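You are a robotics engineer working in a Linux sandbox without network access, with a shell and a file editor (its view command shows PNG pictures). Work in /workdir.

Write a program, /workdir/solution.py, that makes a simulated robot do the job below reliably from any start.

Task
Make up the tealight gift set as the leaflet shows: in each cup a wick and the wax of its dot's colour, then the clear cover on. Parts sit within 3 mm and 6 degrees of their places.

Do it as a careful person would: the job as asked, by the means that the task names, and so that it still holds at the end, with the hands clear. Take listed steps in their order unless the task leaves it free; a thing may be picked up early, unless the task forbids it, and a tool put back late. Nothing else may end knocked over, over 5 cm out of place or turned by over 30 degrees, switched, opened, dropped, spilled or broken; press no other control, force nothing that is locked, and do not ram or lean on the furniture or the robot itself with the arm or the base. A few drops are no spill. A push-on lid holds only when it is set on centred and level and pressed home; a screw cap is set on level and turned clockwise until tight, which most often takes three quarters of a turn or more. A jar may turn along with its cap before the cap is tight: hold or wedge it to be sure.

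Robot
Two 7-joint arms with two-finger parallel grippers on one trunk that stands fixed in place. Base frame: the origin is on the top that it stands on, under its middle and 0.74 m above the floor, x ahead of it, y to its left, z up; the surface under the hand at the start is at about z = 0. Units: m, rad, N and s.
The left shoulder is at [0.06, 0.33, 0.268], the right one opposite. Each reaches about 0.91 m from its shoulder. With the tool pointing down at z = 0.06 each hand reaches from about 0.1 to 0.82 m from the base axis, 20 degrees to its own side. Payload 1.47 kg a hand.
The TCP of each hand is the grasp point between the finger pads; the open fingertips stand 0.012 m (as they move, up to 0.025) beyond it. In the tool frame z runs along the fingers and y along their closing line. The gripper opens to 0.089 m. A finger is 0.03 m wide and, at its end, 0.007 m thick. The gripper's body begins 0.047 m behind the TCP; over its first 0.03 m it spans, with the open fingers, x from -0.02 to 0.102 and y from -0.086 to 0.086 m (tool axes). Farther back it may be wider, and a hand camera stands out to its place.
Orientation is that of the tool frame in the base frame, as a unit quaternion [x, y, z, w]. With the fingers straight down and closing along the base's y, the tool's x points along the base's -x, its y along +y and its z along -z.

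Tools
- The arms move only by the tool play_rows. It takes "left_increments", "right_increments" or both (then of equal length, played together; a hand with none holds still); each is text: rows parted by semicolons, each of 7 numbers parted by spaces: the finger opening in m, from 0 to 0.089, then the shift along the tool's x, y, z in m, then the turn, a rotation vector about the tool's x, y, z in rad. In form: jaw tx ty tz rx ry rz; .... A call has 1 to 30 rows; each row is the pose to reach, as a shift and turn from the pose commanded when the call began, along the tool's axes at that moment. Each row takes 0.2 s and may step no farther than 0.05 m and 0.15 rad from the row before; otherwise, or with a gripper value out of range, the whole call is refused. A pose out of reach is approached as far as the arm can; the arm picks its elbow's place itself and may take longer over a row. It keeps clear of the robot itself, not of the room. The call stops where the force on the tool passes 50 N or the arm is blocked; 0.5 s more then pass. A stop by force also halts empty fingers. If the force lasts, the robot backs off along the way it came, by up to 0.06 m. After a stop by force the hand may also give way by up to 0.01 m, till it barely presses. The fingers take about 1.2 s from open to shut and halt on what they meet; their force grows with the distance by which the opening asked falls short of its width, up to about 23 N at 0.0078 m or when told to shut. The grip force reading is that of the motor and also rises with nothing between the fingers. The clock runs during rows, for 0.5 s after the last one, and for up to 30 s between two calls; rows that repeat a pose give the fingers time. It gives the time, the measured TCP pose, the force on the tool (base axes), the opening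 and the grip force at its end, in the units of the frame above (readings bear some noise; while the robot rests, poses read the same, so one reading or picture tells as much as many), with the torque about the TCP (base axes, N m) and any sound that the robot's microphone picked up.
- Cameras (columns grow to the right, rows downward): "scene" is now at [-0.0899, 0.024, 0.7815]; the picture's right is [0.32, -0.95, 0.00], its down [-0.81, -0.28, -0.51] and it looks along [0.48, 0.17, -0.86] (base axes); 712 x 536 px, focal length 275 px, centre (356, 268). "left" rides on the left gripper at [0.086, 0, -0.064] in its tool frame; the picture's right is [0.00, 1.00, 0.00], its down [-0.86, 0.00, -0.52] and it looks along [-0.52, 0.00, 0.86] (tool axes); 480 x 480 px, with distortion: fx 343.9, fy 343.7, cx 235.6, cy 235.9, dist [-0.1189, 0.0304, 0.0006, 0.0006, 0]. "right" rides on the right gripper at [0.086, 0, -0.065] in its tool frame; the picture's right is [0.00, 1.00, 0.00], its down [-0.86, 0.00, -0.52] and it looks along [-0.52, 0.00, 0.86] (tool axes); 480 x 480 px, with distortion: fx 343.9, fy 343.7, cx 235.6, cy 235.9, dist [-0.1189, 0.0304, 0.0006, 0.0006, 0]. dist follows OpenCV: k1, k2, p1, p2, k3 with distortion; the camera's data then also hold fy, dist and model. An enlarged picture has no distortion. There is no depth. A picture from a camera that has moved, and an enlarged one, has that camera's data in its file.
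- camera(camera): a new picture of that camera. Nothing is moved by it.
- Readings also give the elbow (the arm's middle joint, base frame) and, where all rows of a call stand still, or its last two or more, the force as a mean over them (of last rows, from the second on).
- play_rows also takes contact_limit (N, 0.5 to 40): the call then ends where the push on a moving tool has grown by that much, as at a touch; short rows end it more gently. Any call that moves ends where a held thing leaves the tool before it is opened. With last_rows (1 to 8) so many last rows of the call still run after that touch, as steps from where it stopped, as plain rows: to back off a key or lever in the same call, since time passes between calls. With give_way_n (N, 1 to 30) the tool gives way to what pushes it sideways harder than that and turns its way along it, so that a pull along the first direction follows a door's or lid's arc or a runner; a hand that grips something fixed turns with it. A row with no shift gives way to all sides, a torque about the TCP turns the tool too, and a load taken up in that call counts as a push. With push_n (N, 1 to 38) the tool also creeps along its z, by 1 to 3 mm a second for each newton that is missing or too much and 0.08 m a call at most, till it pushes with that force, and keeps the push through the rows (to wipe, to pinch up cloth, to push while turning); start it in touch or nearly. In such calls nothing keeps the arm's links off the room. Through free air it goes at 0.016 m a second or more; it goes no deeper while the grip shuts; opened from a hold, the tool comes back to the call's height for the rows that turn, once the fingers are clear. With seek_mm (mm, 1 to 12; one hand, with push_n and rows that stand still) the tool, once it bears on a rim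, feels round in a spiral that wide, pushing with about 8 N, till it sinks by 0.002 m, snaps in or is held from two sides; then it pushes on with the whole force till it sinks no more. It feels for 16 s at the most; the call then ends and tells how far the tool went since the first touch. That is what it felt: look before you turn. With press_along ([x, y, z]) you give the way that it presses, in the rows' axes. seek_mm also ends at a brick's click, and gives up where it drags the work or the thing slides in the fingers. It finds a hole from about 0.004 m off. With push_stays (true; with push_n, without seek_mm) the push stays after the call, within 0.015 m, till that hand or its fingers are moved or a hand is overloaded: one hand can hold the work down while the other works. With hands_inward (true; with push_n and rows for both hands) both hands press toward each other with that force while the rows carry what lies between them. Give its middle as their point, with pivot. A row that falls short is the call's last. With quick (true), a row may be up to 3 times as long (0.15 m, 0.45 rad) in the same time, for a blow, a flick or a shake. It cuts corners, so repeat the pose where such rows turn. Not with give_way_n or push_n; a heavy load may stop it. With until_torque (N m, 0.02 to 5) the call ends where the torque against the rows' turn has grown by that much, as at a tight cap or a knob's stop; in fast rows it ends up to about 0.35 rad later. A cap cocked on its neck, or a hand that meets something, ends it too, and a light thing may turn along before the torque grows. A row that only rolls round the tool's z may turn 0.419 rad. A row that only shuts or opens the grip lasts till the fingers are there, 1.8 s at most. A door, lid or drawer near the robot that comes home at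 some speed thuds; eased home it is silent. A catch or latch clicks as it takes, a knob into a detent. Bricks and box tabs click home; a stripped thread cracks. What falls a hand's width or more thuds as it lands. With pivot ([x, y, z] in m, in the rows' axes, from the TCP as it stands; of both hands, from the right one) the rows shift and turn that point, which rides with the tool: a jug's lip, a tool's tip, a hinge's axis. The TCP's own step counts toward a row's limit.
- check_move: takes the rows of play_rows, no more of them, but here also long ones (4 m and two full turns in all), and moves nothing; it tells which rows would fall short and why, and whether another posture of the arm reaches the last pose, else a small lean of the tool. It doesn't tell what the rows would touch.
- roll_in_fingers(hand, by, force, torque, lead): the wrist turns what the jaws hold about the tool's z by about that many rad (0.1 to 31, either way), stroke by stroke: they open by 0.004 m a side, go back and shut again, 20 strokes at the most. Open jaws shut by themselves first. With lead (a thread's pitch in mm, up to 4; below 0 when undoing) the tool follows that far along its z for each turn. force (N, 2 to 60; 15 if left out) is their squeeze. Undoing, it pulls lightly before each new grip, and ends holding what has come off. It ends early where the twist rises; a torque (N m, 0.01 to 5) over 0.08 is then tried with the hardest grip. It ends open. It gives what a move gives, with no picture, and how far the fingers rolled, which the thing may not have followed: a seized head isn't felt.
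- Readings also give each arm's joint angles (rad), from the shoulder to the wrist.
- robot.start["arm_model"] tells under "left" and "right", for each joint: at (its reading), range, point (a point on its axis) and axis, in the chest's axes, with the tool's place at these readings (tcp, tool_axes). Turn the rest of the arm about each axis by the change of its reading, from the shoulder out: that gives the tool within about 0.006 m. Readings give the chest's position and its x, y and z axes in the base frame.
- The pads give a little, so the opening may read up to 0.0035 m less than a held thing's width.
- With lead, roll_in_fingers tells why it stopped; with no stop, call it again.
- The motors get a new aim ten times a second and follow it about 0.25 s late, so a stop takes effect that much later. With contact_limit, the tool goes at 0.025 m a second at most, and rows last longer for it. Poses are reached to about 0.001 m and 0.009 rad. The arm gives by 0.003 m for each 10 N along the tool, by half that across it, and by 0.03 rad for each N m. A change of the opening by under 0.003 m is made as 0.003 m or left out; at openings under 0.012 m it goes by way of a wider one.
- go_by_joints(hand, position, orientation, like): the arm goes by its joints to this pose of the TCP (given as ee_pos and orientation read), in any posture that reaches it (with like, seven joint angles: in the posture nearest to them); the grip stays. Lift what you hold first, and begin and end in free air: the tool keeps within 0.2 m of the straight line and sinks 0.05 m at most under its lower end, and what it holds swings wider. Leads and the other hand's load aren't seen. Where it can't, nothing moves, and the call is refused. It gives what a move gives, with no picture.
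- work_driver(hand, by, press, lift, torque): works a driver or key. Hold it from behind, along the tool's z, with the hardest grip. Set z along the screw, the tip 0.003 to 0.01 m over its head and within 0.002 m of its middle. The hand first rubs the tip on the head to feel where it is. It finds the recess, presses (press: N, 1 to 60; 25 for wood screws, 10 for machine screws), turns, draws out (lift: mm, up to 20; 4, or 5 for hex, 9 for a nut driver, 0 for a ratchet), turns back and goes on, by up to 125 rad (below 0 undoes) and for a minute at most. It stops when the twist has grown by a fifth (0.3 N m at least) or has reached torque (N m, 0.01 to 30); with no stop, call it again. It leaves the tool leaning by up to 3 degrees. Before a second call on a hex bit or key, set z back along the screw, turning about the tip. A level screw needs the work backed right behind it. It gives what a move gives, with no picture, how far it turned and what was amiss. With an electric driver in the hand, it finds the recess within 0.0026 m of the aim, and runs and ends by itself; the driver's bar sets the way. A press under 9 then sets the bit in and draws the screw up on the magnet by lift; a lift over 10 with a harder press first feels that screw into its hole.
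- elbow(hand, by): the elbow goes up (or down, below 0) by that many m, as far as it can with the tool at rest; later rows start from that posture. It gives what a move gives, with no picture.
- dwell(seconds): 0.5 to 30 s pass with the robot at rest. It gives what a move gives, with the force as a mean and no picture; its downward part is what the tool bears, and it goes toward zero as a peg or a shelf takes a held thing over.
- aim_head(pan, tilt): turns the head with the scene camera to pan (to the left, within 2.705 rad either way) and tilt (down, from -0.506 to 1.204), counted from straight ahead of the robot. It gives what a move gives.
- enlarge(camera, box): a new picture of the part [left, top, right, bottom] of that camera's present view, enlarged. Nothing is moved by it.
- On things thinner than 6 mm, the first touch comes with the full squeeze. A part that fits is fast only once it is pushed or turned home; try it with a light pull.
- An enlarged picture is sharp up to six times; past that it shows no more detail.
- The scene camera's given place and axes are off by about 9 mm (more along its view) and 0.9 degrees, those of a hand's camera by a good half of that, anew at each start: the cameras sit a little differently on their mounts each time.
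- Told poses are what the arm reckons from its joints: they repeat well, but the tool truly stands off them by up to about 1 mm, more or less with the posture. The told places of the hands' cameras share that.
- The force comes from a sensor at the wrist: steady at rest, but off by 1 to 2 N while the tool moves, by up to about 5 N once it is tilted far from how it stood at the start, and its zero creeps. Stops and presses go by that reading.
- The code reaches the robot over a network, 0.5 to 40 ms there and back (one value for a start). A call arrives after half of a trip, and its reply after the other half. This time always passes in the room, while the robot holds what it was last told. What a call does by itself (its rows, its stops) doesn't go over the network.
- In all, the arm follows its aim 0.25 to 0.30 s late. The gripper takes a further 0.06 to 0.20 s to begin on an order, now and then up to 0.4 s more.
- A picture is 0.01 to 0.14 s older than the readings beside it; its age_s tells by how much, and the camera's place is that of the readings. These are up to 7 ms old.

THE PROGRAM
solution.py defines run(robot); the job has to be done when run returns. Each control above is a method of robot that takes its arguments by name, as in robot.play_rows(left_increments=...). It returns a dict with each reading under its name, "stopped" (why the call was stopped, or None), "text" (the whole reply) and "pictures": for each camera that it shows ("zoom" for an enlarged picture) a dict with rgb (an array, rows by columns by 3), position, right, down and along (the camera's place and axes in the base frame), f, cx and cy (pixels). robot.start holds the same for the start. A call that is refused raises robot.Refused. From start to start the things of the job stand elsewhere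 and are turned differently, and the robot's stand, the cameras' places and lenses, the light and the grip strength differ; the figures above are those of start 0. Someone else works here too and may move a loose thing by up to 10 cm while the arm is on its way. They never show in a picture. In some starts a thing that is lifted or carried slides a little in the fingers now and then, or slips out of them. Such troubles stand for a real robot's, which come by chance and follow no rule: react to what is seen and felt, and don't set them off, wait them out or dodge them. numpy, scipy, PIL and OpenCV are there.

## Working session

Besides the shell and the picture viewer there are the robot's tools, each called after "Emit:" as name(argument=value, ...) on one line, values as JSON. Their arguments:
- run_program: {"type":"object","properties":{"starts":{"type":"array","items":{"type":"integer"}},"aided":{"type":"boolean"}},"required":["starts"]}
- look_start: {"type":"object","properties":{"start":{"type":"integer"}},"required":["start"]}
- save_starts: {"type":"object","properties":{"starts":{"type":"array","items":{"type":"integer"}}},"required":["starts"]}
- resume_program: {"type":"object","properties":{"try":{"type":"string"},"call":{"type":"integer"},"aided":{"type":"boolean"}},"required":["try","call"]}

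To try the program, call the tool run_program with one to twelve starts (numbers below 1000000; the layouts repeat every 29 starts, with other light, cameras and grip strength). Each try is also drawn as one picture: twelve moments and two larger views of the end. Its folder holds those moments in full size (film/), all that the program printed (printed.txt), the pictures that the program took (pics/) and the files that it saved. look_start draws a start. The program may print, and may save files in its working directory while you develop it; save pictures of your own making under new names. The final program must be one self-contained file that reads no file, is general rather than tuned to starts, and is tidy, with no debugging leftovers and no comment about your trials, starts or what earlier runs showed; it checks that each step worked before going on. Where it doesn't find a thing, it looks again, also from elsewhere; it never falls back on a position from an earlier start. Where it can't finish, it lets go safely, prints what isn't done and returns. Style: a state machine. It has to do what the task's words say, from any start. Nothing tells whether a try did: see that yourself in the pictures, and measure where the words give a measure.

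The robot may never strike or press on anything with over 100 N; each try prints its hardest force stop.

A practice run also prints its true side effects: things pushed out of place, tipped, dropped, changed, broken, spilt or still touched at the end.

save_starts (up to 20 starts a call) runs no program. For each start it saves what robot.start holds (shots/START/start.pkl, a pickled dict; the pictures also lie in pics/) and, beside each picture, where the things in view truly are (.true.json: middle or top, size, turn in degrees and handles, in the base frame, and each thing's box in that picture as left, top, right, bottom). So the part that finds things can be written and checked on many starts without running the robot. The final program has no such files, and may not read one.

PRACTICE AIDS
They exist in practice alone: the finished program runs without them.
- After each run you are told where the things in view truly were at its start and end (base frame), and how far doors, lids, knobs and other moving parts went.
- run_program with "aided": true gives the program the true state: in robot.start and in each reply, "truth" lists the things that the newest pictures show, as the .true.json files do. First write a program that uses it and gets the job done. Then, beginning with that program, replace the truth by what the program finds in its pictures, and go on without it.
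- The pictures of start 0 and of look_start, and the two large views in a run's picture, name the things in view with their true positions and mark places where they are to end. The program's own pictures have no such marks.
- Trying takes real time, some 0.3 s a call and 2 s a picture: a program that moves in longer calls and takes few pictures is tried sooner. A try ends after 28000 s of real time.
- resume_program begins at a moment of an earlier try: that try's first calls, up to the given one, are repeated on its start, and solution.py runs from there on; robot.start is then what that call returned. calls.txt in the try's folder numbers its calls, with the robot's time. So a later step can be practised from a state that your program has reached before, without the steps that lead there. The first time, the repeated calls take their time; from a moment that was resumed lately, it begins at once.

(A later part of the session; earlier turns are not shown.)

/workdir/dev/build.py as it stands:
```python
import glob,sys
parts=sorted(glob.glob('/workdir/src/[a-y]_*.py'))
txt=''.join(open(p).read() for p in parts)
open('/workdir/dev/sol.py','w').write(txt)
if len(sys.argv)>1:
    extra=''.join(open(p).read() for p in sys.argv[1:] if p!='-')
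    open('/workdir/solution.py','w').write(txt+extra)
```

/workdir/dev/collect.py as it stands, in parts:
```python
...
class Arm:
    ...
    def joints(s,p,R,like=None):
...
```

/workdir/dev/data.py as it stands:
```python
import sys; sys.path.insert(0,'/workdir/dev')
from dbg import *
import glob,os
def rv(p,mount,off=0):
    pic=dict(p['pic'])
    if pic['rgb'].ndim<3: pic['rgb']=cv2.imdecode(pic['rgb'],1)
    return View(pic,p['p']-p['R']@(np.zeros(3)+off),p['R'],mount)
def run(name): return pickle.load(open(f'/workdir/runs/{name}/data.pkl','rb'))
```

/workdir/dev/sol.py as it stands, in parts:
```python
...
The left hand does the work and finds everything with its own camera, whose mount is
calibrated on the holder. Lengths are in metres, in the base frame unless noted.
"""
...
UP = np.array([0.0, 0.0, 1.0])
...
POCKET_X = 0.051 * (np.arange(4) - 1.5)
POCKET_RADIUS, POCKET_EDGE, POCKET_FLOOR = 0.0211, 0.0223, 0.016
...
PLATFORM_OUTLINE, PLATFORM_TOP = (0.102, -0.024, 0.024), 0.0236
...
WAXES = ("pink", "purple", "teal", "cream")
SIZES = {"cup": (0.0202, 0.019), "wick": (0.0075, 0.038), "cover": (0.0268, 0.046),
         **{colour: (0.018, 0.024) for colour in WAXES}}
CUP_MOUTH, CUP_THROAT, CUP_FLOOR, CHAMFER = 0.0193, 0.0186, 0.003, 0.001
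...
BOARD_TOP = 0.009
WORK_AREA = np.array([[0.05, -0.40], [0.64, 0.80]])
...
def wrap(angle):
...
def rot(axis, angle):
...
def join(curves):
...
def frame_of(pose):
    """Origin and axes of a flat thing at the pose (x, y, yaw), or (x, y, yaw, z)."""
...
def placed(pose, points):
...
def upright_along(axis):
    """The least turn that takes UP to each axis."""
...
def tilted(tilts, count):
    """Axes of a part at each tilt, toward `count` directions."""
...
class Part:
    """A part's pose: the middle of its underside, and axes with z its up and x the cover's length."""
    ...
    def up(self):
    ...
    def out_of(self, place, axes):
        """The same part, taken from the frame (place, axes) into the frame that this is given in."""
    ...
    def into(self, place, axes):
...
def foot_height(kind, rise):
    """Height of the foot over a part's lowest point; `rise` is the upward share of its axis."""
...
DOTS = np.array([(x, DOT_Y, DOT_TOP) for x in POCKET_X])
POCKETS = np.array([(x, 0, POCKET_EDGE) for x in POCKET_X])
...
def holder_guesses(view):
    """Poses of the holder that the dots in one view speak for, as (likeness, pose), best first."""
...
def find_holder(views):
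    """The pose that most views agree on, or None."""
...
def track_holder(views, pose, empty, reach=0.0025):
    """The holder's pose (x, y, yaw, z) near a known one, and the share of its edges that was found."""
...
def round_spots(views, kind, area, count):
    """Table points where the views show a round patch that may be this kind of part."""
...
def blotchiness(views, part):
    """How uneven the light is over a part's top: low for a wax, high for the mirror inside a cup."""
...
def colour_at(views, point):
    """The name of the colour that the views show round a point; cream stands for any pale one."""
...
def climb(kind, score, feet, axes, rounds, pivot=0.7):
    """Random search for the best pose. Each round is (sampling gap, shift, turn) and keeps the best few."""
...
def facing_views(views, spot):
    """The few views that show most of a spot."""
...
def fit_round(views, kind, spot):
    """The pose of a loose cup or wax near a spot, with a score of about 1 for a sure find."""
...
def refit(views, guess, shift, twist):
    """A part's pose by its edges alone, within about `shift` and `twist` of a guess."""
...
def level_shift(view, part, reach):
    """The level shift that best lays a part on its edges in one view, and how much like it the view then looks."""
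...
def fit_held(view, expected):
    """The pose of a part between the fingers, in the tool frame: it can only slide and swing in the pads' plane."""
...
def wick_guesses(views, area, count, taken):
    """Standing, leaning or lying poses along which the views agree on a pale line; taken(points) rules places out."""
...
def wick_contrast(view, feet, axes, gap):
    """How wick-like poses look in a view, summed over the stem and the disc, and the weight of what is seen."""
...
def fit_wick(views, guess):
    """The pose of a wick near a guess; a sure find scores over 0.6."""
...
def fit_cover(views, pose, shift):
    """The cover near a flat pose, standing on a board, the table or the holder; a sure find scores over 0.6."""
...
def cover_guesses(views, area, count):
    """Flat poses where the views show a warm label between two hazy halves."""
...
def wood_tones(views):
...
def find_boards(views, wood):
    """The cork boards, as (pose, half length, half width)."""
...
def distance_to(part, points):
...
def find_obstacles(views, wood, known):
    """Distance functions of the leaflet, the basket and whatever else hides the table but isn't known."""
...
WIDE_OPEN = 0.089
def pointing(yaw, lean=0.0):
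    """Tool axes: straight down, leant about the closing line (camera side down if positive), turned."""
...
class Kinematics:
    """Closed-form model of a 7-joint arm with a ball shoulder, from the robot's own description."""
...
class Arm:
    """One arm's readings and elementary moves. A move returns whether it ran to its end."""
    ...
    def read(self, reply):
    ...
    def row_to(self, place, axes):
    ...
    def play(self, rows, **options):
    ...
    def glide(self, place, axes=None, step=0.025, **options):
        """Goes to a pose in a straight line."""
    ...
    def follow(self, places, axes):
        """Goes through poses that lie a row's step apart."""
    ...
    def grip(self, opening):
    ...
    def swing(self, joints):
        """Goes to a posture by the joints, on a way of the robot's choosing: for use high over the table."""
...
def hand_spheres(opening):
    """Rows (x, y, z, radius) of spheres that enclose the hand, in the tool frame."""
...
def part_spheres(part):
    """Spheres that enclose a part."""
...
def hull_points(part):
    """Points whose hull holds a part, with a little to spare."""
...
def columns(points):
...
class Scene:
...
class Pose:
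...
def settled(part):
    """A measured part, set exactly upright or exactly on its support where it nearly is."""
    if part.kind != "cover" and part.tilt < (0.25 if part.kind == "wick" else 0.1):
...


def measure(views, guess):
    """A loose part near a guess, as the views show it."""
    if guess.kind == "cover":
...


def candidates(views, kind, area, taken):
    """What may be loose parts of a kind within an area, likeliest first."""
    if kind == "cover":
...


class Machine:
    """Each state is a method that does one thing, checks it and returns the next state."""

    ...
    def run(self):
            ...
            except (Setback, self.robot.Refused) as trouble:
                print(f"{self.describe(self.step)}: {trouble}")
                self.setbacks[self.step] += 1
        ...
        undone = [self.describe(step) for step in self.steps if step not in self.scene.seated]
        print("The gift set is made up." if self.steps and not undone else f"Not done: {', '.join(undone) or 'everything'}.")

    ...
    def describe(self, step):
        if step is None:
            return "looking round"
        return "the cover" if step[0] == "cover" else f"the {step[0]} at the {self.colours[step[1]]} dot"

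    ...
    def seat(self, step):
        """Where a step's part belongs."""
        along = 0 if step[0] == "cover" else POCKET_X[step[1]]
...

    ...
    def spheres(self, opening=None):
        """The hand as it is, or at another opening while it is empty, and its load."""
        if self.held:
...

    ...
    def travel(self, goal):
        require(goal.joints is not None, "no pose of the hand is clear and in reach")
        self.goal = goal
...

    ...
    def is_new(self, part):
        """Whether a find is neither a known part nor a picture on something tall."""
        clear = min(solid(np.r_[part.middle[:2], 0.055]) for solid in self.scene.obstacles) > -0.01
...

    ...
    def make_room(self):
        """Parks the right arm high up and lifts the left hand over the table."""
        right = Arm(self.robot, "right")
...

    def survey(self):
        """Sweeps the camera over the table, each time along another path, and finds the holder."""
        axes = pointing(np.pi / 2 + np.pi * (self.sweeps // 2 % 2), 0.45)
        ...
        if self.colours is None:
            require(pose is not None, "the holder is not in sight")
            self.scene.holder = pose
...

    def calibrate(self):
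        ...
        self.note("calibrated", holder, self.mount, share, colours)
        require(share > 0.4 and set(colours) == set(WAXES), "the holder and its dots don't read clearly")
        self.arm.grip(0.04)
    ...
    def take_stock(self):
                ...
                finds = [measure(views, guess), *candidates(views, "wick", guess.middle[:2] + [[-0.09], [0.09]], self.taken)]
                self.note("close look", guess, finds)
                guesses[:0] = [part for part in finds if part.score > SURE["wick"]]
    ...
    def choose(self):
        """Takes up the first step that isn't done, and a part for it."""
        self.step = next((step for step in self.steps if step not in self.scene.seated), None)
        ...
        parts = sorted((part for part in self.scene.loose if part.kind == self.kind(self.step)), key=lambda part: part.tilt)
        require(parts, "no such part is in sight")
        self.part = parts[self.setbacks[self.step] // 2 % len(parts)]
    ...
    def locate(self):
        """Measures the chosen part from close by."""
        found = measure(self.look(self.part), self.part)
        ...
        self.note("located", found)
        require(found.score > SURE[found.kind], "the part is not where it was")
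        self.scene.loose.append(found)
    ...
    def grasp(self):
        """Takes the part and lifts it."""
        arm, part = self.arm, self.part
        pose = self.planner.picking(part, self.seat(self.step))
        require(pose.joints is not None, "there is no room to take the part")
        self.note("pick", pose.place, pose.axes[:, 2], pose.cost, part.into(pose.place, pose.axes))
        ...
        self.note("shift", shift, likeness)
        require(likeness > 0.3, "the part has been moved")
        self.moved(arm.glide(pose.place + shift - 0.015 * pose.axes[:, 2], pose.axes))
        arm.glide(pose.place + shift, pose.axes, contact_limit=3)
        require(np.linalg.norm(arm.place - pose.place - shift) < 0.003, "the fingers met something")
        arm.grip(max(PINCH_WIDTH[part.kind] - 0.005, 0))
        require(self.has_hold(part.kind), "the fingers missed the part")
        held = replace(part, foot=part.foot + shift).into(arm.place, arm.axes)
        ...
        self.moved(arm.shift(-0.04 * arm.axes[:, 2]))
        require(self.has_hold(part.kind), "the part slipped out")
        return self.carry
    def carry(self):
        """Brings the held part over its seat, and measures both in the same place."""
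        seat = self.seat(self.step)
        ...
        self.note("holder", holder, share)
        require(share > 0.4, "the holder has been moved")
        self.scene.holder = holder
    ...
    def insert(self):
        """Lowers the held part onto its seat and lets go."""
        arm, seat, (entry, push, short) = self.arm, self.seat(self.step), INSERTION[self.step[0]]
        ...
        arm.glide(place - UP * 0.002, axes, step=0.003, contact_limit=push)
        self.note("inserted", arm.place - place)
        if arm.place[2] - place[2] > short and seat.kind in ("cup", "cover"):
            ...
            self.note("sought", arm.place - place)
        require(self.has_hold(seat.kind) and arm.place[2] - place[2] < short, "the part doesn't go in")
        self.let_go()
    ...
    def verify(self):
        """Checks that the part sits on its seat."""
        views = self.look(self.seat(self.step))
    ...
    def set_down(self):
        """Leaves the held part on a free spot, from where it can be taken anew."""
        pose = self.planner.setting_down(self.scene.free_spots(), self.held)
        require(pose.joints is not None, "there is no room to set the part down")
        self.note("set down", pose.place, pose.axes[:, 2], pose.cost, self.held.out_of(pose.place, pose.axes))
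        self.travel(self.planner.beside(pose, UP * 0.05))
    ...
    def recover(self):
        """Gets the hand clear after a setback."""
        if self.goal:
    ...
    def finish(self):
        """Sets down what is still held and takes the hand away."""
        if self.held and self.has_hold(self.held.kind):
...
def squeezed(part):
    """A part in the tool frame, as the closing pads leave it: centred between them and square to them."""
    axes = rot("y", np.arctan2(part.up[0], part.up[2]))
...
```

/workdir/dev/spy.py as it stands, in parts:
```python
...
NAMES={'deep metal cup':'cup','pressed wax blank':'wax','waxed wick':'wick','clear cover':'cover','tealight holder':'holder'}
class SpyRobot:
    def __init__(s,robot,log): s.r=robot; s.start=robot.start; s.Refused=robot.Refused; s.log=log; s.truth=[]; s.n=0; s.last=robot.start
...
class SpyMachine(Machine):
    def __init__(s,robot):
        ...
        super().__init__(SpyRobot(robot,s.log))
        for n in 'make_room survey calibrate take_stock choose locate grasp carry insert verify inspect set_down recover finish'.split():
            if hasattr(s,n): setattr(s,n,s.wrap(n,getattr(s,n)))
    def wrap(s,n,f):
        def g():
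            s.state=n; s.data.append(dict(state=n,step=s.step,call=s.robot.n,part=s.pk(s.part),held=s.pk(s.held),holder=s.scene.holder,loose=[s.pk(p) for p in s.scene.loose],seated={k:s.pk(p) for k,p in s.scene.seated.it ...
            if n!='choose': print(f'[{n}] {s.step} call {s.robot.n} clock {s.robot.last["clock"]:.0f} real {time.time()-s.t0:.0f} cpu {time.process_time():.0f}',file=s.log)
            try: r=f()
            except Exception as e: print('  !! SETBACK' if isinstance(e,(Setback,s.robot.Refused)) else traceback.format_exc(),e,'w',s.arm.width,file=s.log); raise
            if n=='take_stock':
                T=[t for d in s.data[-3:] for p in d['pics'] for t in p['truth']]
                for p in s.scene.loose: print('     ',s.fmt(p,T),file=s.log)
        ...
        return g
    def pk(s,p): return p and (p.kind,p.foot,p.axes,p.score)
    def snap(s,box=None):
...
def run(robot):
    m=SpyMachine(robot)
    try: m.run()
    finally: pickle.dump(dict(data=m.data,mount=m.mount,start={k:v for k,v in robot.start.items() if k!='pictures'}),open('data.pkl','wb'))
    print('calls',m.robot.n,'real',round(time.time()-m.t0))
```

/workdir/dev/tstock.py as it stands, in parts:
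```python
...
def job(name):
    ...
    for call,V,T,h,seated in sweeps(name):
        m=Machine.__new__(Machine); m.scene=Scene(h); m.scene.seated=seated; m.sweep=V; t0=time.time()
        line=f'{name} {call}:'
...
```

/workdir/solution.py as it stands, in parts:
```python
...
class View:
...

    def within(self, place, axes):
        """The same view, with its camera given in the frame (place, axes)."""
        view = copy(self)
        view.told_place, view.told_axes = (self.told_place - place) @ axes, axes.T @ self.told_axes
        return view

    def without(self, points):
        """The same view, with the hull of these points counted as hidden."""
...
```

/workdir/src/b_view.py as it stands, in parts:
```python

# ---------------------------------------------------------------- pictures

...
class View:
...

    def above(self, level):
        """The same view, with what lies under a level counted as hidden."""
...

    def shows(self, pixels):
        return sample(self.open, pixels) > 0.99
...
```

View /workdir/dev/m.png

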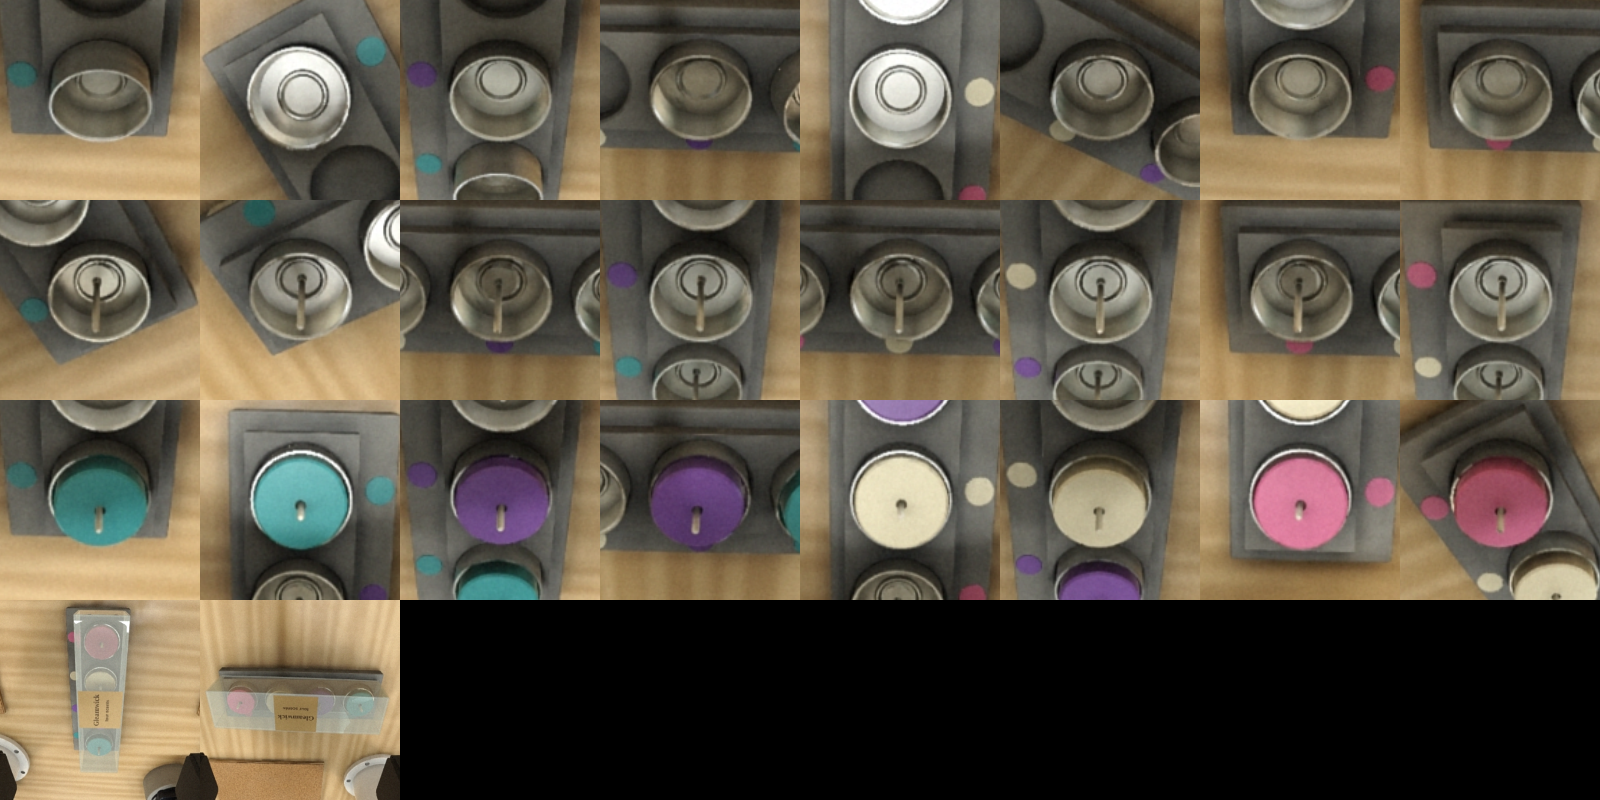

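```bash
cd /workdir && cat > dev/tver2.py <<'EOF'
from tver import *
import multiprocessing as mp
cv2.setNumThreads(1)
def wick_in(views,seat):
    def score(feet,axes,gap):
        contrast,seen=np.sum([wick_contrast(v,feet,axes,gap) for v in views],0)
        return contrast/(np.maximum(seen,18)+1)-40*np.maximum(np.abs(feet[:,2]-seat.foot[2]-0.0005)-0.001,0)-10*np.linalg.norm((feet-seat.foot)[:,:2],axis=1)
    axes=np.concatenate([[np.eye(3)],tilted([0.06,0.12,0.18],12)])
    rounds=[(0.0012,0.001,0.05),(0.0008,0.0006,0.03),(0.0007,0.0004,0.02)]
    return climb('wick',score,np.tile(seat.foot,(len(axes),1)),axes,rounds,0.5)
def job(name):
    out=[]
    for name,d,V,h,share in cases([name]):
        st=d['step']; T=[t for p in d['pics'] for t in p['truth']]
        line=f'{name[4:]} {st} '
        for layer in ('cup','wick','wax') if st[1] is not None else ('cover',):
            kind=d['colours'][st[1]] if layer=='wax' else layer
            seat=Part(kind,np.array([0 if st[1] is None else POCKET_X[st[1]],0,SEAT[layer]])).out_of(*frame_of(h))
            f=wick_in(V,seat) if layer=='wick' else refit([v.above(0.026) for v in V],seat,0.002,0.06)
            line+=f'| {layer} s{f.score:.2f} d{(f.top-seat.top)*1000} t{np.degrees(f.tilt):.0f} '
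            if layer==st[0]:
                x=[t for t in T if KINDS.get(t['name'])==('cream' if layer=='wax' else layer) and np.linalg.norm(f.middle-t['centre'])<0.01]
                if x: line+=f"TRUE e{(f.middle-x[0]['centre'])*1000} t{x[0]['tilt']} "
        out.append(line)
    return out
with mp.Pool(2) as pool:
    for o in pool.imap(job,sys.argv[1:]): print('\n'.join(o))
EOF
python3 dev/tver2.py 010_start22 010_start8 010_start24
```

```text
start22 ('cup', 3) | cup s0.37 d[-3.3 -0.6  0.6] t8 TRUE e[-2.4 -0.2 -2.7] t11 | wick s0.37 d[-4.8  0.3  0.9] t10 | wax s0.27 d[ 1.6 -0.4 -2.3] t3 
start22 ('cup', 2) | cup s0.61 d[ 0.1 -0.3  0.5] t2 TRUE e[-0.5  0.4 -0.2] t0 | wick s0.34 d[ 5.  -5.7 -1.3] t11 | wax s0.41 d[ 2.1 -2.7 -4.1] t11 
start22 ('cup', 1) | cup s0.50 d[-0.9 -0.2  1.6] t5 TRUE e[ 0.4 -0.6  0.7] t0 | wick s0.39 d[-0.  -1.6 -0. ] t2 | wax s0.34 d[ 2.4 -0.9 -4.4] t7 
start22 ('cup', 0) | cup s0.46 d[ 0.  -0.2  0.6] t2 TRUE e[ 0.5  0.4 -0.1] t0 | wick s0.33 d[-5.6 -4.1 -1. ] t10 | wax s0.34 d[-2.8 -2.5 -3.8] t9 
start22 ('wick', 3) | cup s0.67 d[0.9 0.6 0.7] t2 | wick s0.63 d[ 1.1  1.7 -0.3] t2 TRUE e[-0.3  0.5 -0.5] t0 | wax s0.32 d[ 3.2  2.1 -3.3] t9 
start22 ('wick', 2) | cup s0.64 d[-0.1 -0.1  0.8] t1 | wick s0.59 d[ 0.4 -0.6  1.4] t1 TRUE e[-0.6 -0.9  1.5] t0 | wax s0.35 d[ 1.   1.3 -4.4] t7 
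start22 ('wick', 1) | cup s0.52 d[-0.8 -0.3  0.8] t1 | wick s0.67 d[ 0.1 -0.1  0.1] t0 TRUE e[-0.4 -0.1 -0.5] t0 | wax s0.40 d[ 0.8 -2.7 -3.3] t9 
start22 ('wick', 0) | cup s0.48 d[-0.   0.2  0.2] t3 | wick s0.57 d[ 0.4 -0.5 -0.2] t0 TRUE e[-1.  -0.1 -0.5] t0 | wax s0.39 d[ 1.5 -3.2 -3.5] t12 
start22 ('wax', 3) | cup s0.56 d[-0.8  0.4  4.5] t7 | wick s0.13 d[ 3.  -2.9 -0.1] t7 | wax s0.37 d[-0.2  0.3 -1.9] t2 TRUE e[-0.2  0.4 -1.3] t0 
start22 ('wax', 2) | cup s0.28 d[ 0.8 -0.8  3.4] t5 | wick s0.17 d[-0.4 -4.5 -0.2] t7 | wax s0.41 d[ 1.2 -0.8 -1.1] t1 TRUE e[-0.1  0.1 -0. ] t0 
start22 ('wax', 1) | cup s0.42 d[-1.3  0.4  6. ] t0 | wick s0.23 d[0.5 1.3 0.8] t4 | wax s0.54 d[-0.5  0.5 -2. ] t3 TRUE e[-0.6  0.5 -1.2] t0 
start22 ('wax', 0) | cup s0.33 d[ 0.2 -0.1  3.8] t5 | wick s0.25 d[ 6.3 -1.9 -0.4] t10 | wax s0.31 d[-0.3 -0.2 -1.1] t2 TRUE e[-0.1 -0.3 -0.5] t0 
start22 ('cover', None) | cover s0.78 d[5.3 0.2 3.6] t2 TRUE e[ 0.5  0.7 -1.2] t2 

start24 ('cup', 3) | cup s0.48 d[-1.2 -0.5  2.4] t9 TRUE e[-0.6  0.1 -2.1] t13 | wick s0.18 d[ 3.1 -5.8 -0.4] t8 | wax s0.36 d[ 2.   0.8 -1.3] t3 
start24 ('cup', 2) | cup s0.56 d[0.7 0.9 0.7] t2 TRUE e[ 0.5 -0.1  0.1] t0 | wick s0.36 d[ 5.7  5.8 -1.2] t11 | wax s0.43 d[ 3.1  2.9 -3.6] t10 
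start24 ('cup', 1) | cup s0.59 d[-0.5 -0.5  0.8] t2 TRUE e[ 0.8 -0.3  0.1] t0 | wick s0.34 d[-0.3 -7.7 -1.2] t11 | wax s0.38 d[-1.4 -3.8 -3.4] t9 
start24 ('cup', 0) | cup s0.55 d[-0.7 -0.1  0.7] t3 TRUE e[ 0.4 -0.   0.3] t0 | wick s0.35 d[-7.6  0.7 -1.1] t11 | wax s0.47 d[-3.9  0.8 -3.6] t11 
start24 ('wick', 3) | cup s0.53 d[-0.5  0.1  1.1] t1 | wick s0.44 d[-3.6  3.   0.7] t6 TRUE e[-0.3  1.4  0.7] t8 | wax s0.27 d[ 0.2 -0.9 -2.8] t3 
start24 ('wick', 2) | cup s0.54 d[0.3 1.1 0.8] t3 | wick s0.40 d[-1.8  0.1  0.4] t1 TRUE e[-2.7 -1.1  0.4] t9 | wax s0.36 d[ 3.3  3.2 -3.4] t13 
start24 ('wick', 1) | cup s0.53 d[ 0.3 -0.2  0.4] t4 | wick s0.46 d[-0.2 -0.5 -0.8] t6 TRUE e[ 0.6  0.7 -0.5] t8 | wax s0.40 d[ 2.5 -3.2 -3.1] t14 
```

```bash
cd /workdir && python3 - <<'EOF'
def sub(path, old, new, count=1):
    s=open(path).read()
    assert old in s, (path, old)
    open(path,'w').write(s.replace(old,new,count))
sub('src/b_view.py','''    def above(self, level):''','''    def within(self, place, axes):
        """The same view, with its camera given in the frame (place, axes)."""
        view = copy(self)
        view.told_place, view.told_axes = (self.told_place - place) @ axes, axes.T @ self.told_axes
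        return view

    def above(self, level):''')
sub('src/b_view.py','''    def shows(self, pixels):''','''    def box_round(self, point, radius):
        """The square of the picture round a point, as (left, top, right, bottom)."""
        half = min(radius * self.scale(point), self.size.min() / 2)
        middle = np.clip(self.project(point), half, self.size - half)
        return np.r_[middle - half, middle + half].round().astype(int).tolist()

    def shows(self, pixels):''')
s=open('src/f_wicks.py').read()
s+='''

def fit_standing_wick(views, seat):
    """The pose of a wick that stands in a cup."""
    def score(feet, axes, gap):
        contrast, seen = np.sum([wick_contrast(view, feet, axes, gap) for view in views], 0)
        strayed = np.maximum(np.abs(feet - seat.foot) - 0.0015, 0) @ [15, 15, 40]
        return contrast / (np.maximum(seen, 18) + 1) - strayed

    axes = np.concatenate([[np.eye(3)], tilted([0.06, 0.12, 0.18], 12)])
    rounds = [(0.0012, 0.001, 0.05), (0.0008, 0.0006, 0.03), (0.0007, 0.0004, 0.02)]
    return climb("wick", score, np.tile(seat.foot, (len(axes), 1)), axes, rounds, 0.5)
'''
open('src/f_wicks.py','w').write(s)
EOF
cat > src/m_machine.py <<'EOF'


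# ---------------------------------------------------------------- the state machine

LAYERS = ("cup", "wick", "wax")
SEAT_LEVEL = {"cup": POCKET_FLOOR, "wick": POCKET_FLOOR + CUP_FLOOR, "wax": POCKET_FLOOR + CUP_FLOOR, "cover": POCKET_FLOOR}
# For each layer: how high over its seat a part first meets something, the push in N, and how far short it may stop.
INSERTION = {"cup": (0.008, 7, 0.002), "wick": (0.003, 2, 0.004), "wax": (0.038, 3, 0.008), "cover": (0.008, 9, 0.002)}
HOVER_LEVEL = 0.08
SURE = {"cover": 0.6, "wick": 0.53, "cup": 0.6, **dict.fromkeys(WAXES, 0.6)}
MOST_SETBACKS = 8


class Setback(Exception):
    """Something didn't work out; once the hand is clear the machine goes on with the state `then`, or a new survey."""

    def __init__(self, trouble, then=None):
        super().__init__(trouble)
        self.then = then


def require(condition, trouble, then=None):
    if not condition:
        raise Setback(trouble, then)


def flat_pose(part):
    return np.r_[part.foot[:2], np.arctan2(part.axes[1, 0], part.axes[0, 0])]


def settled(part):
    """A measured part, set exactly upright or exactly on its support where it nearly is."""
    if part.kind != "cover" and part.tilt < (0.25 if part.kind == "wick" else 0.1):
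        part = replace(part, foot=part.middle - UP * SIZES[part.kind][1] / 2, axes=np.eye(3))
    lowest = part.foot[2] - foot_height(part.kind, part.up[2])
    level = BOARD_TOP * (lowest > BOARD_TOP / 2)
    return replace(part, foot=part.foot + UP * (level - lowest)) if abs(level - lowest) < 0.003 else part


def squeezed(part):
    """A part in the tool frame, as the closing pads leave it: centred between them and square to them."""
    axes = rot("y", np.arctan2(part.up[0], part.up[2]))
    return replace(part, foot=part.top * [1, 0, 1] - axes[:, 2] * SIZES[part.kind][1], axes=axes)


def measure(views, guess):
    """A loose part near a guess, as the views show it."""
    if guess.kind == "cover":
        return fit_cover(views, flat_pose(guess), 0.008)
    if guess.kind == "wick":
        return settled(fit_wick(views, guess))
    part = fit_round(views, guess.kind, guess.middle[:2])
    blotchy = blotchiness(views, part)
    if (part.kind == "cup" and blotchy < 0.04) or (part.kind == "cream" and blotchy > 0.03):
        part.score = 0.0
    return settled(part)


def measure_seated(views, seat):
    """A part on or near its seat, as the views show it."""
    if seat.kind == "wick":
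        return fit_standing_wick(views, seat)
    return refit([view.above(PLATFORM_TOP + 0.003) for view in views], seat, 0.002, 0.06)


def candidates(views, kind, area, taken):
    """What may be loose parts of a kind within an area, likeliest first."""
    if kind == "cover":
        guesses = [Part(kind, *frame_of(pose)) for pose in cover_guesses(views, area, 3)]
    elif kind == "wick":
        guesses = wick_guesses(views, area, 14 if len(views) > 2 else 4, taken)
    else:
        guesses = [Part(kind, np.r_[spot, 0]) for spot in round_spots(views, kind, area, 3 if kind in WAXES[:3] else 10)]
    return sorted((measure(views, guess) for guess in guesses), key=lambda part: -part.score)


class Machine:
    """Each state is a method that does one thing, checks it and returns the next state."""

    def __init__(self, robot):
        self.robot, self.arm, self.scene = robot, Arm(robot, "left"), Scene()
        self.planner = Planner(self.arm.model, self.scene)
        self.mount, self.sweep, self.sweeps, self.ghosts = np.zeros(6), [], 0, []
        self.colours, self.steps, self.step = None, [], None
        self.part = self.held = self.goal = None
        self.setbacks = Counter()

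    def run(self):
        state = self.make_room
        while state and self.setbacks[self.step] <= MOST_SETBACKS + 2:
            try:
                state = state()
            except (Setback, self.robot.Refused, ValueError, IndexError) as trouble:
                print(f"{self.describe(self.step)}: {trouble}")
                self.setbacks[self.step] += 1
                then = getattr(trouble, "then", None) or (self.survey if self.sweeps else self.make_room)
                state = partial(self.recover, then if self.setbacks[self.step] <= MOST_SETBACKS else self.finish)
        undone = [self.describe(step) for step in self.steps if step not in self.scene.seated]
        print("The gift set is made up." if self.steps and not undone else f"Not done: {', '.join(undone) or 'everything'}.")

    # ---- helpers

    def describe(self, step):
        if step is None:
            return "looking round"
        return "the cover" if step[0] == "cover" else f"the {step[0]} at the {self.colours[step[1]]} dot"

    def kind(self, step):
        return self.colours[step[1]] if step[0] == "wax" else step[0]

    def seat(self, step):
        """Where a step's part belongs."""
        along = 0 if step[0] == "cover" else POCKET_X[step[1]]
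        return Part(self.kind(step), np.array([along, 0, SEAT_LEVEL[step[0]]])).out_of(*frame_of(self.scene.holder))

    def pose(self):
        return Pose(self.arm.place, self.arm.axes, self.arm.joints)

    def load(self):
        """The held part in the base frame."""
        return self.held.out_of(self.arm.place, self.arm.axes)

    def spheres(self, opening=None):
        """The hand as it is, or at another opening while it is empty, and its load."""
        if self.held:
            return np.vstack([hand_spheres(self.arm.width), part_spheres(self.held)])
        return hand_spheres(opening or self.arm.width)

    def snap(self, box=None):
        """A view of the hand camera, or an enlarged one of a box of its picture."""
        reply = self.robot.enlarge(camera="left", box=box) if box else self.robot.camera(camera="left")
        self.arm.read(reply)
        view = View(reply["pictures"]["zoom" if box else "left"], self.arm.place, self.arm.axes, self.mount)
        return view.without(hull_points(self.load())) if self.held else view

    def snap_between_fingers(self, box):
        return self.snap(box).within(self.arm.place, self.arm.axes).whole()

    def moved(self, ran):
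        require(ran, "the move was cut short")

    def travel(self, goal):
        require(goal.joints is not None, "no pose of the hand is clear and in reach")
        self.goal = goal
        self.moved(self.arm.follow(*self.planner.path(self.planner.route(self.pose(), goal, self.spheres()))))
        require(not self.held or self.has_hold(self.held.kind), "the part slipped out")

    def view_from(self, pose):
        self.travel(pose)
        if not self.held and self.arm.jaw < WIDE_OPEN:
            self.arm.grip(WIDE_OPEN)
        return self.snap()

    def look(self, point, distance=0.2, details=()):
        """Two views of a point from different sides, and for each of the details two enlarged ones."""
        views, enlarged = [], [[] for _ in details]
        for _ in range(2):
            views.append(self.view_from(self.planner.viewpoint(point, self.spheres(WIDE_OPEN), self.pose(), views, distance)))
            for detail, pair in zip(details, enlarged):
                pair.append(self.snap(views[-1].box_round(detail, 0.036)))
        return views, enlarged

    def has_hold(self, kind):
        return abs(self.arm.width - PINCH_WIDTH[kind]) < (0.0012 if kind == "wick" else 0.002)

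    def let_go(self):
        self.arm.grip(release_opening(self.held.kind))
        self.held = None
        self.moved(self.arm.shift(UP * 0.05))

    def is_new(self, part):
        """Whether a find is neither a known part nor a picture on something tall."""
        clear = min(solid(np.r_[part.middle[:2], 0.055]) for solid in self.scene.obstacles) > -0.01
        return clear and all(distance_to(other, part.middle) > 0.006 for other in self.scene.parts())

    def taken(self, points):
        return np.min([solid(points) - 0.003 for solid in self.scene.known()] + [solid(points) for solid in self.scene.obstacles], 0) < 0.001

    def missing(self, kind):
        wanted = sum(self.kind(step) == kind for step in self.steps if step not in self.scene.seated)
        return wanted - sum(part.kind == kind for part in self.scene.loose + [self.held] if part)

    def map_obstacles(self):
        wood, known = wood_tones(self.sweep), self.scene.known()
        self.scene.boards = find_boards(self.sweep, wood)
        self.scene.obstacles = find_obstacles(self.sweep, wood, lambda points: np.min([solid(points) for solid in known], 0))

    # ---- states

    def make_room(self):
        """Parks the right arm high up and lifts the left hand over the table."""
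        right = Arm(self.robot, "right")
        right.read(self.robot.elbow(hand="right", by=0.3))
        right.shift([-0.03, 0, 0.1])
        self.moved(right.swing(np.array([0.1, -0.6, 0, 1.6, 0, 0.9, np.clip(right.joints[6], -2.5, 2.5)])))
        self.moved(self.arm.glide(np.array([np.clip(self.arm.place[0], 0.25, 0.38), min(self.arm.place[1], 0.65), 0.33])))
        return self.survey

    def survey(self):
        """Sweeps the camera over the table, each time along another path, and finds the holder."""
        axes = pointing(np.pi / 2 + np.pi * (self.sweeps // 2 % 2), 0.45)
        stations = [(0.38 - 0.11 * ((i + self.sweeps) % 2), y, 0.29) for i, y in enumerate(np.linspace(-0.2, 0.7, 10))]
        self.sweep, self.sweeps = [], self.sweeps + 1
        for station in stations[::1 if self.arm.place[1] < 0.25 else -1]:
            places = (station - axes @ CAMERA_PLACE)[None]
            pose = self.planner.easiest(places, axes[None], self.scene.crowding(self.spheres(WIDE_OPEN), places, axes[None], 0.01))
            if pose.joints is not None:
                self.sweep.append(self.view_from(pose))
        pose = find_holder(self.sweep)
        if self.colours is None:
            require(pose is not None, "the holder is not in sight")
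            self.scene.holder = pose
            return self.calibrate
        views = facing_views(self.sweep, self.scene.holder[:2])
        fits = [track_holder(views, self.scene.holder, self.scene.empty_pockets())]
        if pose is not None:
            fits.append(track_holder(facing_views(self.sweep, pose[:2]), np.r_[pose, 0], self.scene.empty_pockets(), 0.004))
        holder, share = max(fits, key=lambda fit: fit[1])
        self.note("holder", holder, [fit[1] for fit in fits])
        require(share > 0.4, "the holder is not in sight")
        self.scene.holder = holder
        return self.take_stock

    def calibrate(self):
        """Looks at the empty holder from all round, and at the fingers, to fit the camera's mount; reads the dots."""
        views = [view for view in self.sweep if holder_guesses(view)]
        self.map_obstacles()
        middle = placed(self.scene.holder, UP * 0.02)
        for yaw, lean in ((1.2, 0.5), (1.2, 0.0), (2.9, 0.1), (4.5, 0.0), (4.5, 0.5)):
            pose = self.planner.viewpoint(middle, self.spheres(WIDE_OPEN), self.pose(), (), 0.19, yaw + np.array([0, -0.4, 0.4]), [lean])
            if pose.joints is not None:
                views.append(self.view_from(pose))
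        self.arm.grip(0.04)
        fingers = self.snap_between_fingers(views[-1].box_round(self.arm.place + 0.012 * self.arm.axes[:, 2], 0.042))
        mount = self.mount.copy()
        holder, share = calibrate(views, fingers, self.arm.width, self.mount, self.scene.holder)
        colours = [colour_at(views, dot) for dot in placed(holder, DOTS)]
        self.note("calibrated", holder, self.mount, share, colours)
        if share < 0.55 or set(colours) != set(WAXES):
            self.mount[:] = mount
            raise Setback("the holder and its dots don't read clearly")
        self.scene.holder, self.colours = np.r_[holder, 0], colours
        pockets = np.argsort(columns(placed(holder, POCKETS))).tolist()
        self.steps = [*product(LAYERS, pockets), ("cover", None)]
        return self.take_stock

    def take_stock(self):
        """Finds the loose parts in the sweep, but for the wicks."""
        self.scene.loose = [part for part in self.scene.loose if part.kind == "wick"]
        for kind in ("cover", *WAXES, "cup"):
            for part in candidates(self.sweep, kind, WORK_AREA, self.taken) if self.missing(kind) > 0 else []:
                if part.score > SURE[kind] and self.missing(kind) > 0 and self.is_new(part):
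                    self.scene.loose.append(part)
        self.map_obstacles()
        return self.seek_wicks if self.missing("wick") > 0 and not self.held else self.choose

    def seek_wicks(self):
        """Finds the wicks that aren't known yet; what the sweep shows only faintly gets a closer look."""
        looks = 0
        for guess in candidates(self.sweep, "wick", WORK_AREA, self.taken):
            if self.missing("wick") == 0 or looks == 7:
                break
            if not self.is_new(guess) or any(np.linalg.norm(guess.middle - ghost) < 0.012 for ghost in self.ghosts):
                continue
            finds = [guess]
            if guess.score < 0.7:
                views, looks = self.look(guess.middle)[0], looks + 1
                finds = [measure(views, guess), *candidates(views, "wick", guess.middle[:2] + [[-0.09], [0.09]], self.taken)]
                self.note("close look", guess, finds)
                self.ghosts = self.ghosts[-9:] + [guess.middle]
            for part in sorted(finds, key=lambda part: -part.score):
                if part.score > SURE["wick"] and self.missing("wick") > 0 and self.is_new(part):
                    self.scene.loose.append(part)
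        return self.choose

    def choose(self):
        """Takes up the first step that isn't done, and a part for it."""
        self.step = next((step for step in self.steps if step not in self.scene.seated), None)
        if self.held:
            return self.carry if self.step and self.held.kind == self.kind(self.step) else self.set_down
        if self.step is None:
            return self.finish
        parts = sorted((part for part in self.scene.loose if part.kind == self.kind(self.step)), key=lambda part: part.tilt)
        require(parts, "no such part is in sight")
        self.part = parts[self.setbacks[self.step] // 2 % len(parts)]
        return self.locate

    def locate(self):
        """Measures the chosen part from close by."""
        views, enlarged = self.look(self.part.middle, 0.27 if self.part.kind == "cover" else 0.2, [self.part.middle] * (self.part.kind == "wick"))
        found = measure(views, self.part)
        self.scene.loose.remove(self.part)
        self.note("located", found, *[measure(pair, found) for pair in enlarged])
        require(found.score > SURE[found.kind], "the part is not where it was")
        self.scene.loose.append(found)
        self.part = found
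        return self.grasp

    def grasp(self):
        """Takes the part and lifts it."""
        arm, part = self.arm, self.part
        pose = self.planner.picking(part, self.seat(self.step))
        require(pose.joints is not None, "there is no room to take the part")
        self.note("pick", pose.place, pose.axes[:, 2], pose.cost, part.into(pose.place, pose.axes))
        arm.grip(approach_opening(part.kind))
        self.travel(self.planner.beside(pose, -APPROACH * pose.axes[:, 2]))
        shift, likeness = level_shift(self.snap(), part, 0.004)
        self.note("shift", shift, likeness)
        self.scene.loose.remove(part)
        require(likeness > 0.3, "the part has been moved")
        self.moved(arm.glide(pose.place + shift - 0.015 * pose.axes[:, 2], pose.axes))
        arm.glide(pose.place + shift, pose.axes, contact_limit=3)
        require(np.linalg.norm(arm.place - pose.place - shift) < 0.003, "the fingers met something")
        arm.grip(max(PINCH_WIDTH[part.kind] - 0.005, 0))
        require(self.has_hold(part.kind), "the fingers missed the part")
        self.held = squeezed(replace(part, foot=part.foot + shift).into(arm.place, arm.axes))
        self.moved(arm.shift(UP * 0.02))
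        self.moved(arm.shift(-0.04 * arm.axes[:, 2]))
        require(self.has_hold(part.kind), "the part slipped out")
        return self.carry

    def carry(self):
        """Brings the held part over its seat, and measures both in the same place."""
        seat = self.seat(self.step)
        pose = self.planner.seating(seat, self.held)
        if pose.joints is None:
            return self.set_down
        shift = UP * (HOVER_LEVEL - seat.foot[2]) + (seat.axes[:, 1] * 0.07 if seat.kind == "cover" else 0)
        view = self.view_from(self.planner.beside(pose, shift))
        holder, share = track_holder([view], self.scene.holder, self.scene.empty_pockets())
        self.note("holder", holder, share)
        require(share > 0.4, "the holder has been moved")
        self.scene.holder = holder
        box = view.box_round(self.load().middle, 0.05 if seat.kind == "cover" else 0.036)
        held = fit_held(self.snap_between_fingers(box), self.held)
        self.note("held", self.held, held)
        require(self.has_hold(held.kind), "the part slipped out")
        require(held.score > 0.5, "the part doesn't show clearly between the fingers", self.set_down)
        self.held = held
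        return self.insert

    def insert(self):
        """Lowers the held part onto its seat and lets go."""
        arm, seat, (entry, push, short) = self.arm, self.seat(self.step), INSERTION[self.step[0]]
        axes = upright_along(self.load().up).T @ arm.axes
        if seat.kind == "cover":
            axes = rot("z", wrap(2 * (self.scene.holder[2] - flat_pose(self.load())[2])) / 2) @ axes
        aim = place = seat.foot - axes @ self.held.foot
        if seat.kind in WAXES:
            tip = placed(self.scene.holder, self.scene.seated["wick", self.step[1]].top)
            aim = place + (tip - seat.foot) * [1, 1, 0]
        self.moved(arm.glide(aim + UP * (HOVER_LEVEL - seat.foot[2]), axes))
        for _ in range(2):
            self.moved(arm.glide(aim + UP * (entry + 0.005), axes, contact_limit=3))
        threaded = seat.kind not in WAXES or (arm.glide(aim + UP * (entry - 0.008), axes, step=0.003, contact_limit=push)
                                              and arm.glide(place + UP * (entry - 0.017), axes, step=0.003, contact_limit=push))
        if threaded:
            arm.glide(place - UP * 0.002, axes, step=0.003, contact_limit=push)
        self.note("inserted", arm.place - place, aim - place)
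        if arm.place[2] - place[2] > short and seat.kind in ("cup", "cover"):
            arm.play(np.zeros((3, 6)), push_n=9, seek_mm=5, press_along=(-UP @ arm.axes).round(4).tolist())
            self.note("sought", arm.place - place)
        require(self.has_hold(seat.kind), "the part slipped out")
        require(arm.place[2] - place[2] < short, "the part doesn't go in", (self.carry, self.set_down)[self.setbacks[self.step] % 2])
        self.let_go()
        return self.verify

    def verify(self):
        """Checks that the part sits on its seat."""
        seat = self.seat(self.step)
        views, enlarged = self.look(seat.middle, 0.24 if seat.kind == "cover" else 0.2, [seat.middle] * (seat.kind != "cover"))
        holder, share = track_holder(views, self.scene.holder, [i for i in self.scene.empty_pockets() if i != self.step[1]])
        if share > 0.3:
            self.scene.holder = holder
        seat = self.seat(self.step)
        found = measure_seated(enlarged[0] if enlarged else views, seat)
        self.note("verify", share, found, (found.top - seat.top) * 1000)
        self.scene.seated[self.step] = found.into(*frame_of(self.scene.holder))
        return self.choose

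    def set_down(self):
        """Leaves the held part on a free spot, from where it can be taken anew."""
        pose = self.planner.setting_down(self.scene.free_spots(), self.held)
        require(pose.joints is not None, "there is no room to set the part down")
        self.note("set down", pose.place, pose.axes[:, 2], pose.cost, self.held.out_of(pose.place, pose.axes))
        self.travel(self.planner.beside(pose, UP * 0.05))
        self.moved(self.arm.glide(pose.place + UP * 0.012, pose.axes))
        self.arm.glide(pose.place - UP * 0.008, pose.axes, step=0.002, contact_limit=2)
        self.note("touched", self.arm.place - pose.place)
        part = self.load()
        self.let_go()
        if part.kind != "cover" and part.tilt < 0.8:
            part = Part(part.kind, part.foot - UP * foot_height(part.kind, part.up[2]))
        self.scene.loose.append(part)
        self.part = part
        return self.locate if self.step and part.kind == self.kind(self.step) else self.choose

    def recover(self, then):
        """Gets the hand clear after a setback."""
        if self.goal:
            self.planner.shunned.append(self.goal)
        if self.held and not self.has_hold(self.held.kind):
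            self.held, then = None, then if then == self.finish else self.survey
        if not self.held:
            self.arm.grip(min(max(self.arm.jaw, self.arm.width + 0.008), WIDE_OPEN))
        if self.arm.place[2] < 0.1:
            self.arm.shift(UP * 0.03)
            self.arm.shift(UP * 0.01 - 0.03 * self.arm.axes[:, 2])
        return then

    def finish(self):
        """Sets down what is still held and takes the hand away."""
        if self.held:
            self.set_down()
        places, axes = np.array([[0.3, 0.3, 0.32]]), pointing(np.pi)[None]
        self.travel(self.planner.easiest(places, axes, np.zeros(1)))

    def note(self, *args):
        pass


def run(robot):
    Machine(robot).run()
EOF
python3 - <<'EOF'
def sub(path, old, new, count=1):
    s=open(path).read()
    assert old in s, (path, old)
    open(path,'w').write(s.replace(old,new,count))
p='/workdir/dev/spy.py'
sub(p,"offset=s.arm.offset.copy(),","")
sub(p,"'make_room survey calibrate take_stock choose","'make_room survey calibrate take_stock seek_wicks choose")
sub(p,"def g():","def g(*a):")
sub(p,"try: r=f()","if time.time()-s.t0>CAP: raise KeyboardInterrupt\n            try: r=f(*a)")
sub(p,"if n=='take_stock':","if n in('take_stock','seek_wicks') and r==s.choose:")
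sub(p,"s.data[-3:]","s.data[-4:]")
sub(p,"class SpyRobot:","CAP=1800\nclass SpyRobot:")
sub(p,"    def pk(s,p):","""    def travel(s,goal):
        q0=s.arm.joints
        try: super().travel(goal)
        finally:
            if goal.joints is not None:
                r=s.arm.row_to(goal.place,goal.axes); d=np.abs(s.arm.joints-goal.joints).max()
                s.data[-1].setdefault('moves',[]).append((q0,goal.joints,s.arm.joints,goal.place,goal.axes,r))
                if d>1.0 or np.linalg.norm(r[:3])>0.004 or np.linalg.norm(r[3:])>0.02: print('   travel to',goal.place,'left',r,'q',s.arm.joints.round(2),'plan',goal.joints.round(2),file=s.log)
    def pk(s,p):""")
sub(p,"    try: m.run()\n","    try: m.run()\n    except KeyboardInterrupt: print('CAP')\n")
EOF
python3 dev/build.py dev/spy.py && python3 -c "
import ast;ast.parse(open('solution.py').read())" && python3 -m pyflakes dev/sol.py 2>/dev/null; grep -n FINGER_BOX dev/sol.py
```

```text
(no output)
```

```bash
cd /workdir && cat > dev/tpath.py <<'EOF'
from data import *
D=run('010_start22'); m=Kinematics(D['start'],'left'); sc=Scene(); pl=Planner(m,sc)
a=pl.easiest(np.array([[0.35,0.5,0.25]]),pointing(1.0)[None],np.zeros(1)); b=pl.easiest(np.array([[0.3,-0.1,0.25]]),pointing(4.5,0.3)[None],np.zeros(1))
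r=pl.route(a,b,hand_spheres(0.05)); P,A=pl.path(r); print(len(r),len(P),np.linalg.norm(np.diff(P,axis=0),axis=1).max(),P[-1],P[:,2].min())
arm=Arm.__new__(Arm); arm.place,arm.axes=a.place,a.axes; R=arm.row_to(P[:24],A[:24]); print(R.shape,np.linalg.norm(np.diff(R[:,3:],axis=0),axis=1).max(),arm.row_to(P[0],A[0]))
EOF
python3 dev/tpath.py; sed -i 's/m.scene=Scene(h);/m.scene=Scene(h,obstacles=[lambda p:p[...,2]+1]);/' dev/tstock.py; timeout 500 python3 dev/tstock.py 010_start21 008_start1
```

```text
2 35 0.02337438848377277 [ 0.3  -0.1   0.25] 0.2499999999999995
(24, 6) 0.1055997077354034 [ 0.003  -0.0153 -0.0021 -0.0118 -0.0001 -0.1035]
010_start21 4: wick 0.75 e1 wick 0.61 e2 FALSE wick 0.56@[137, 610, 20] FALSE wick 0.48@[142, 612, 24] (23s)
010_start21 107: wick 0.66 e6 (24s)
008_start1 0: wick 0.72 e0 wick 0.67 e2 wick 0.65 e2 FALSE wick 0.47@[186, 610, 20] FALSE wick 0.45@[188, 656, 29] FALSE wick 0.44@[188, 594, 29] FALSE wick 0.42@[189, 712, 29] (24s)
```

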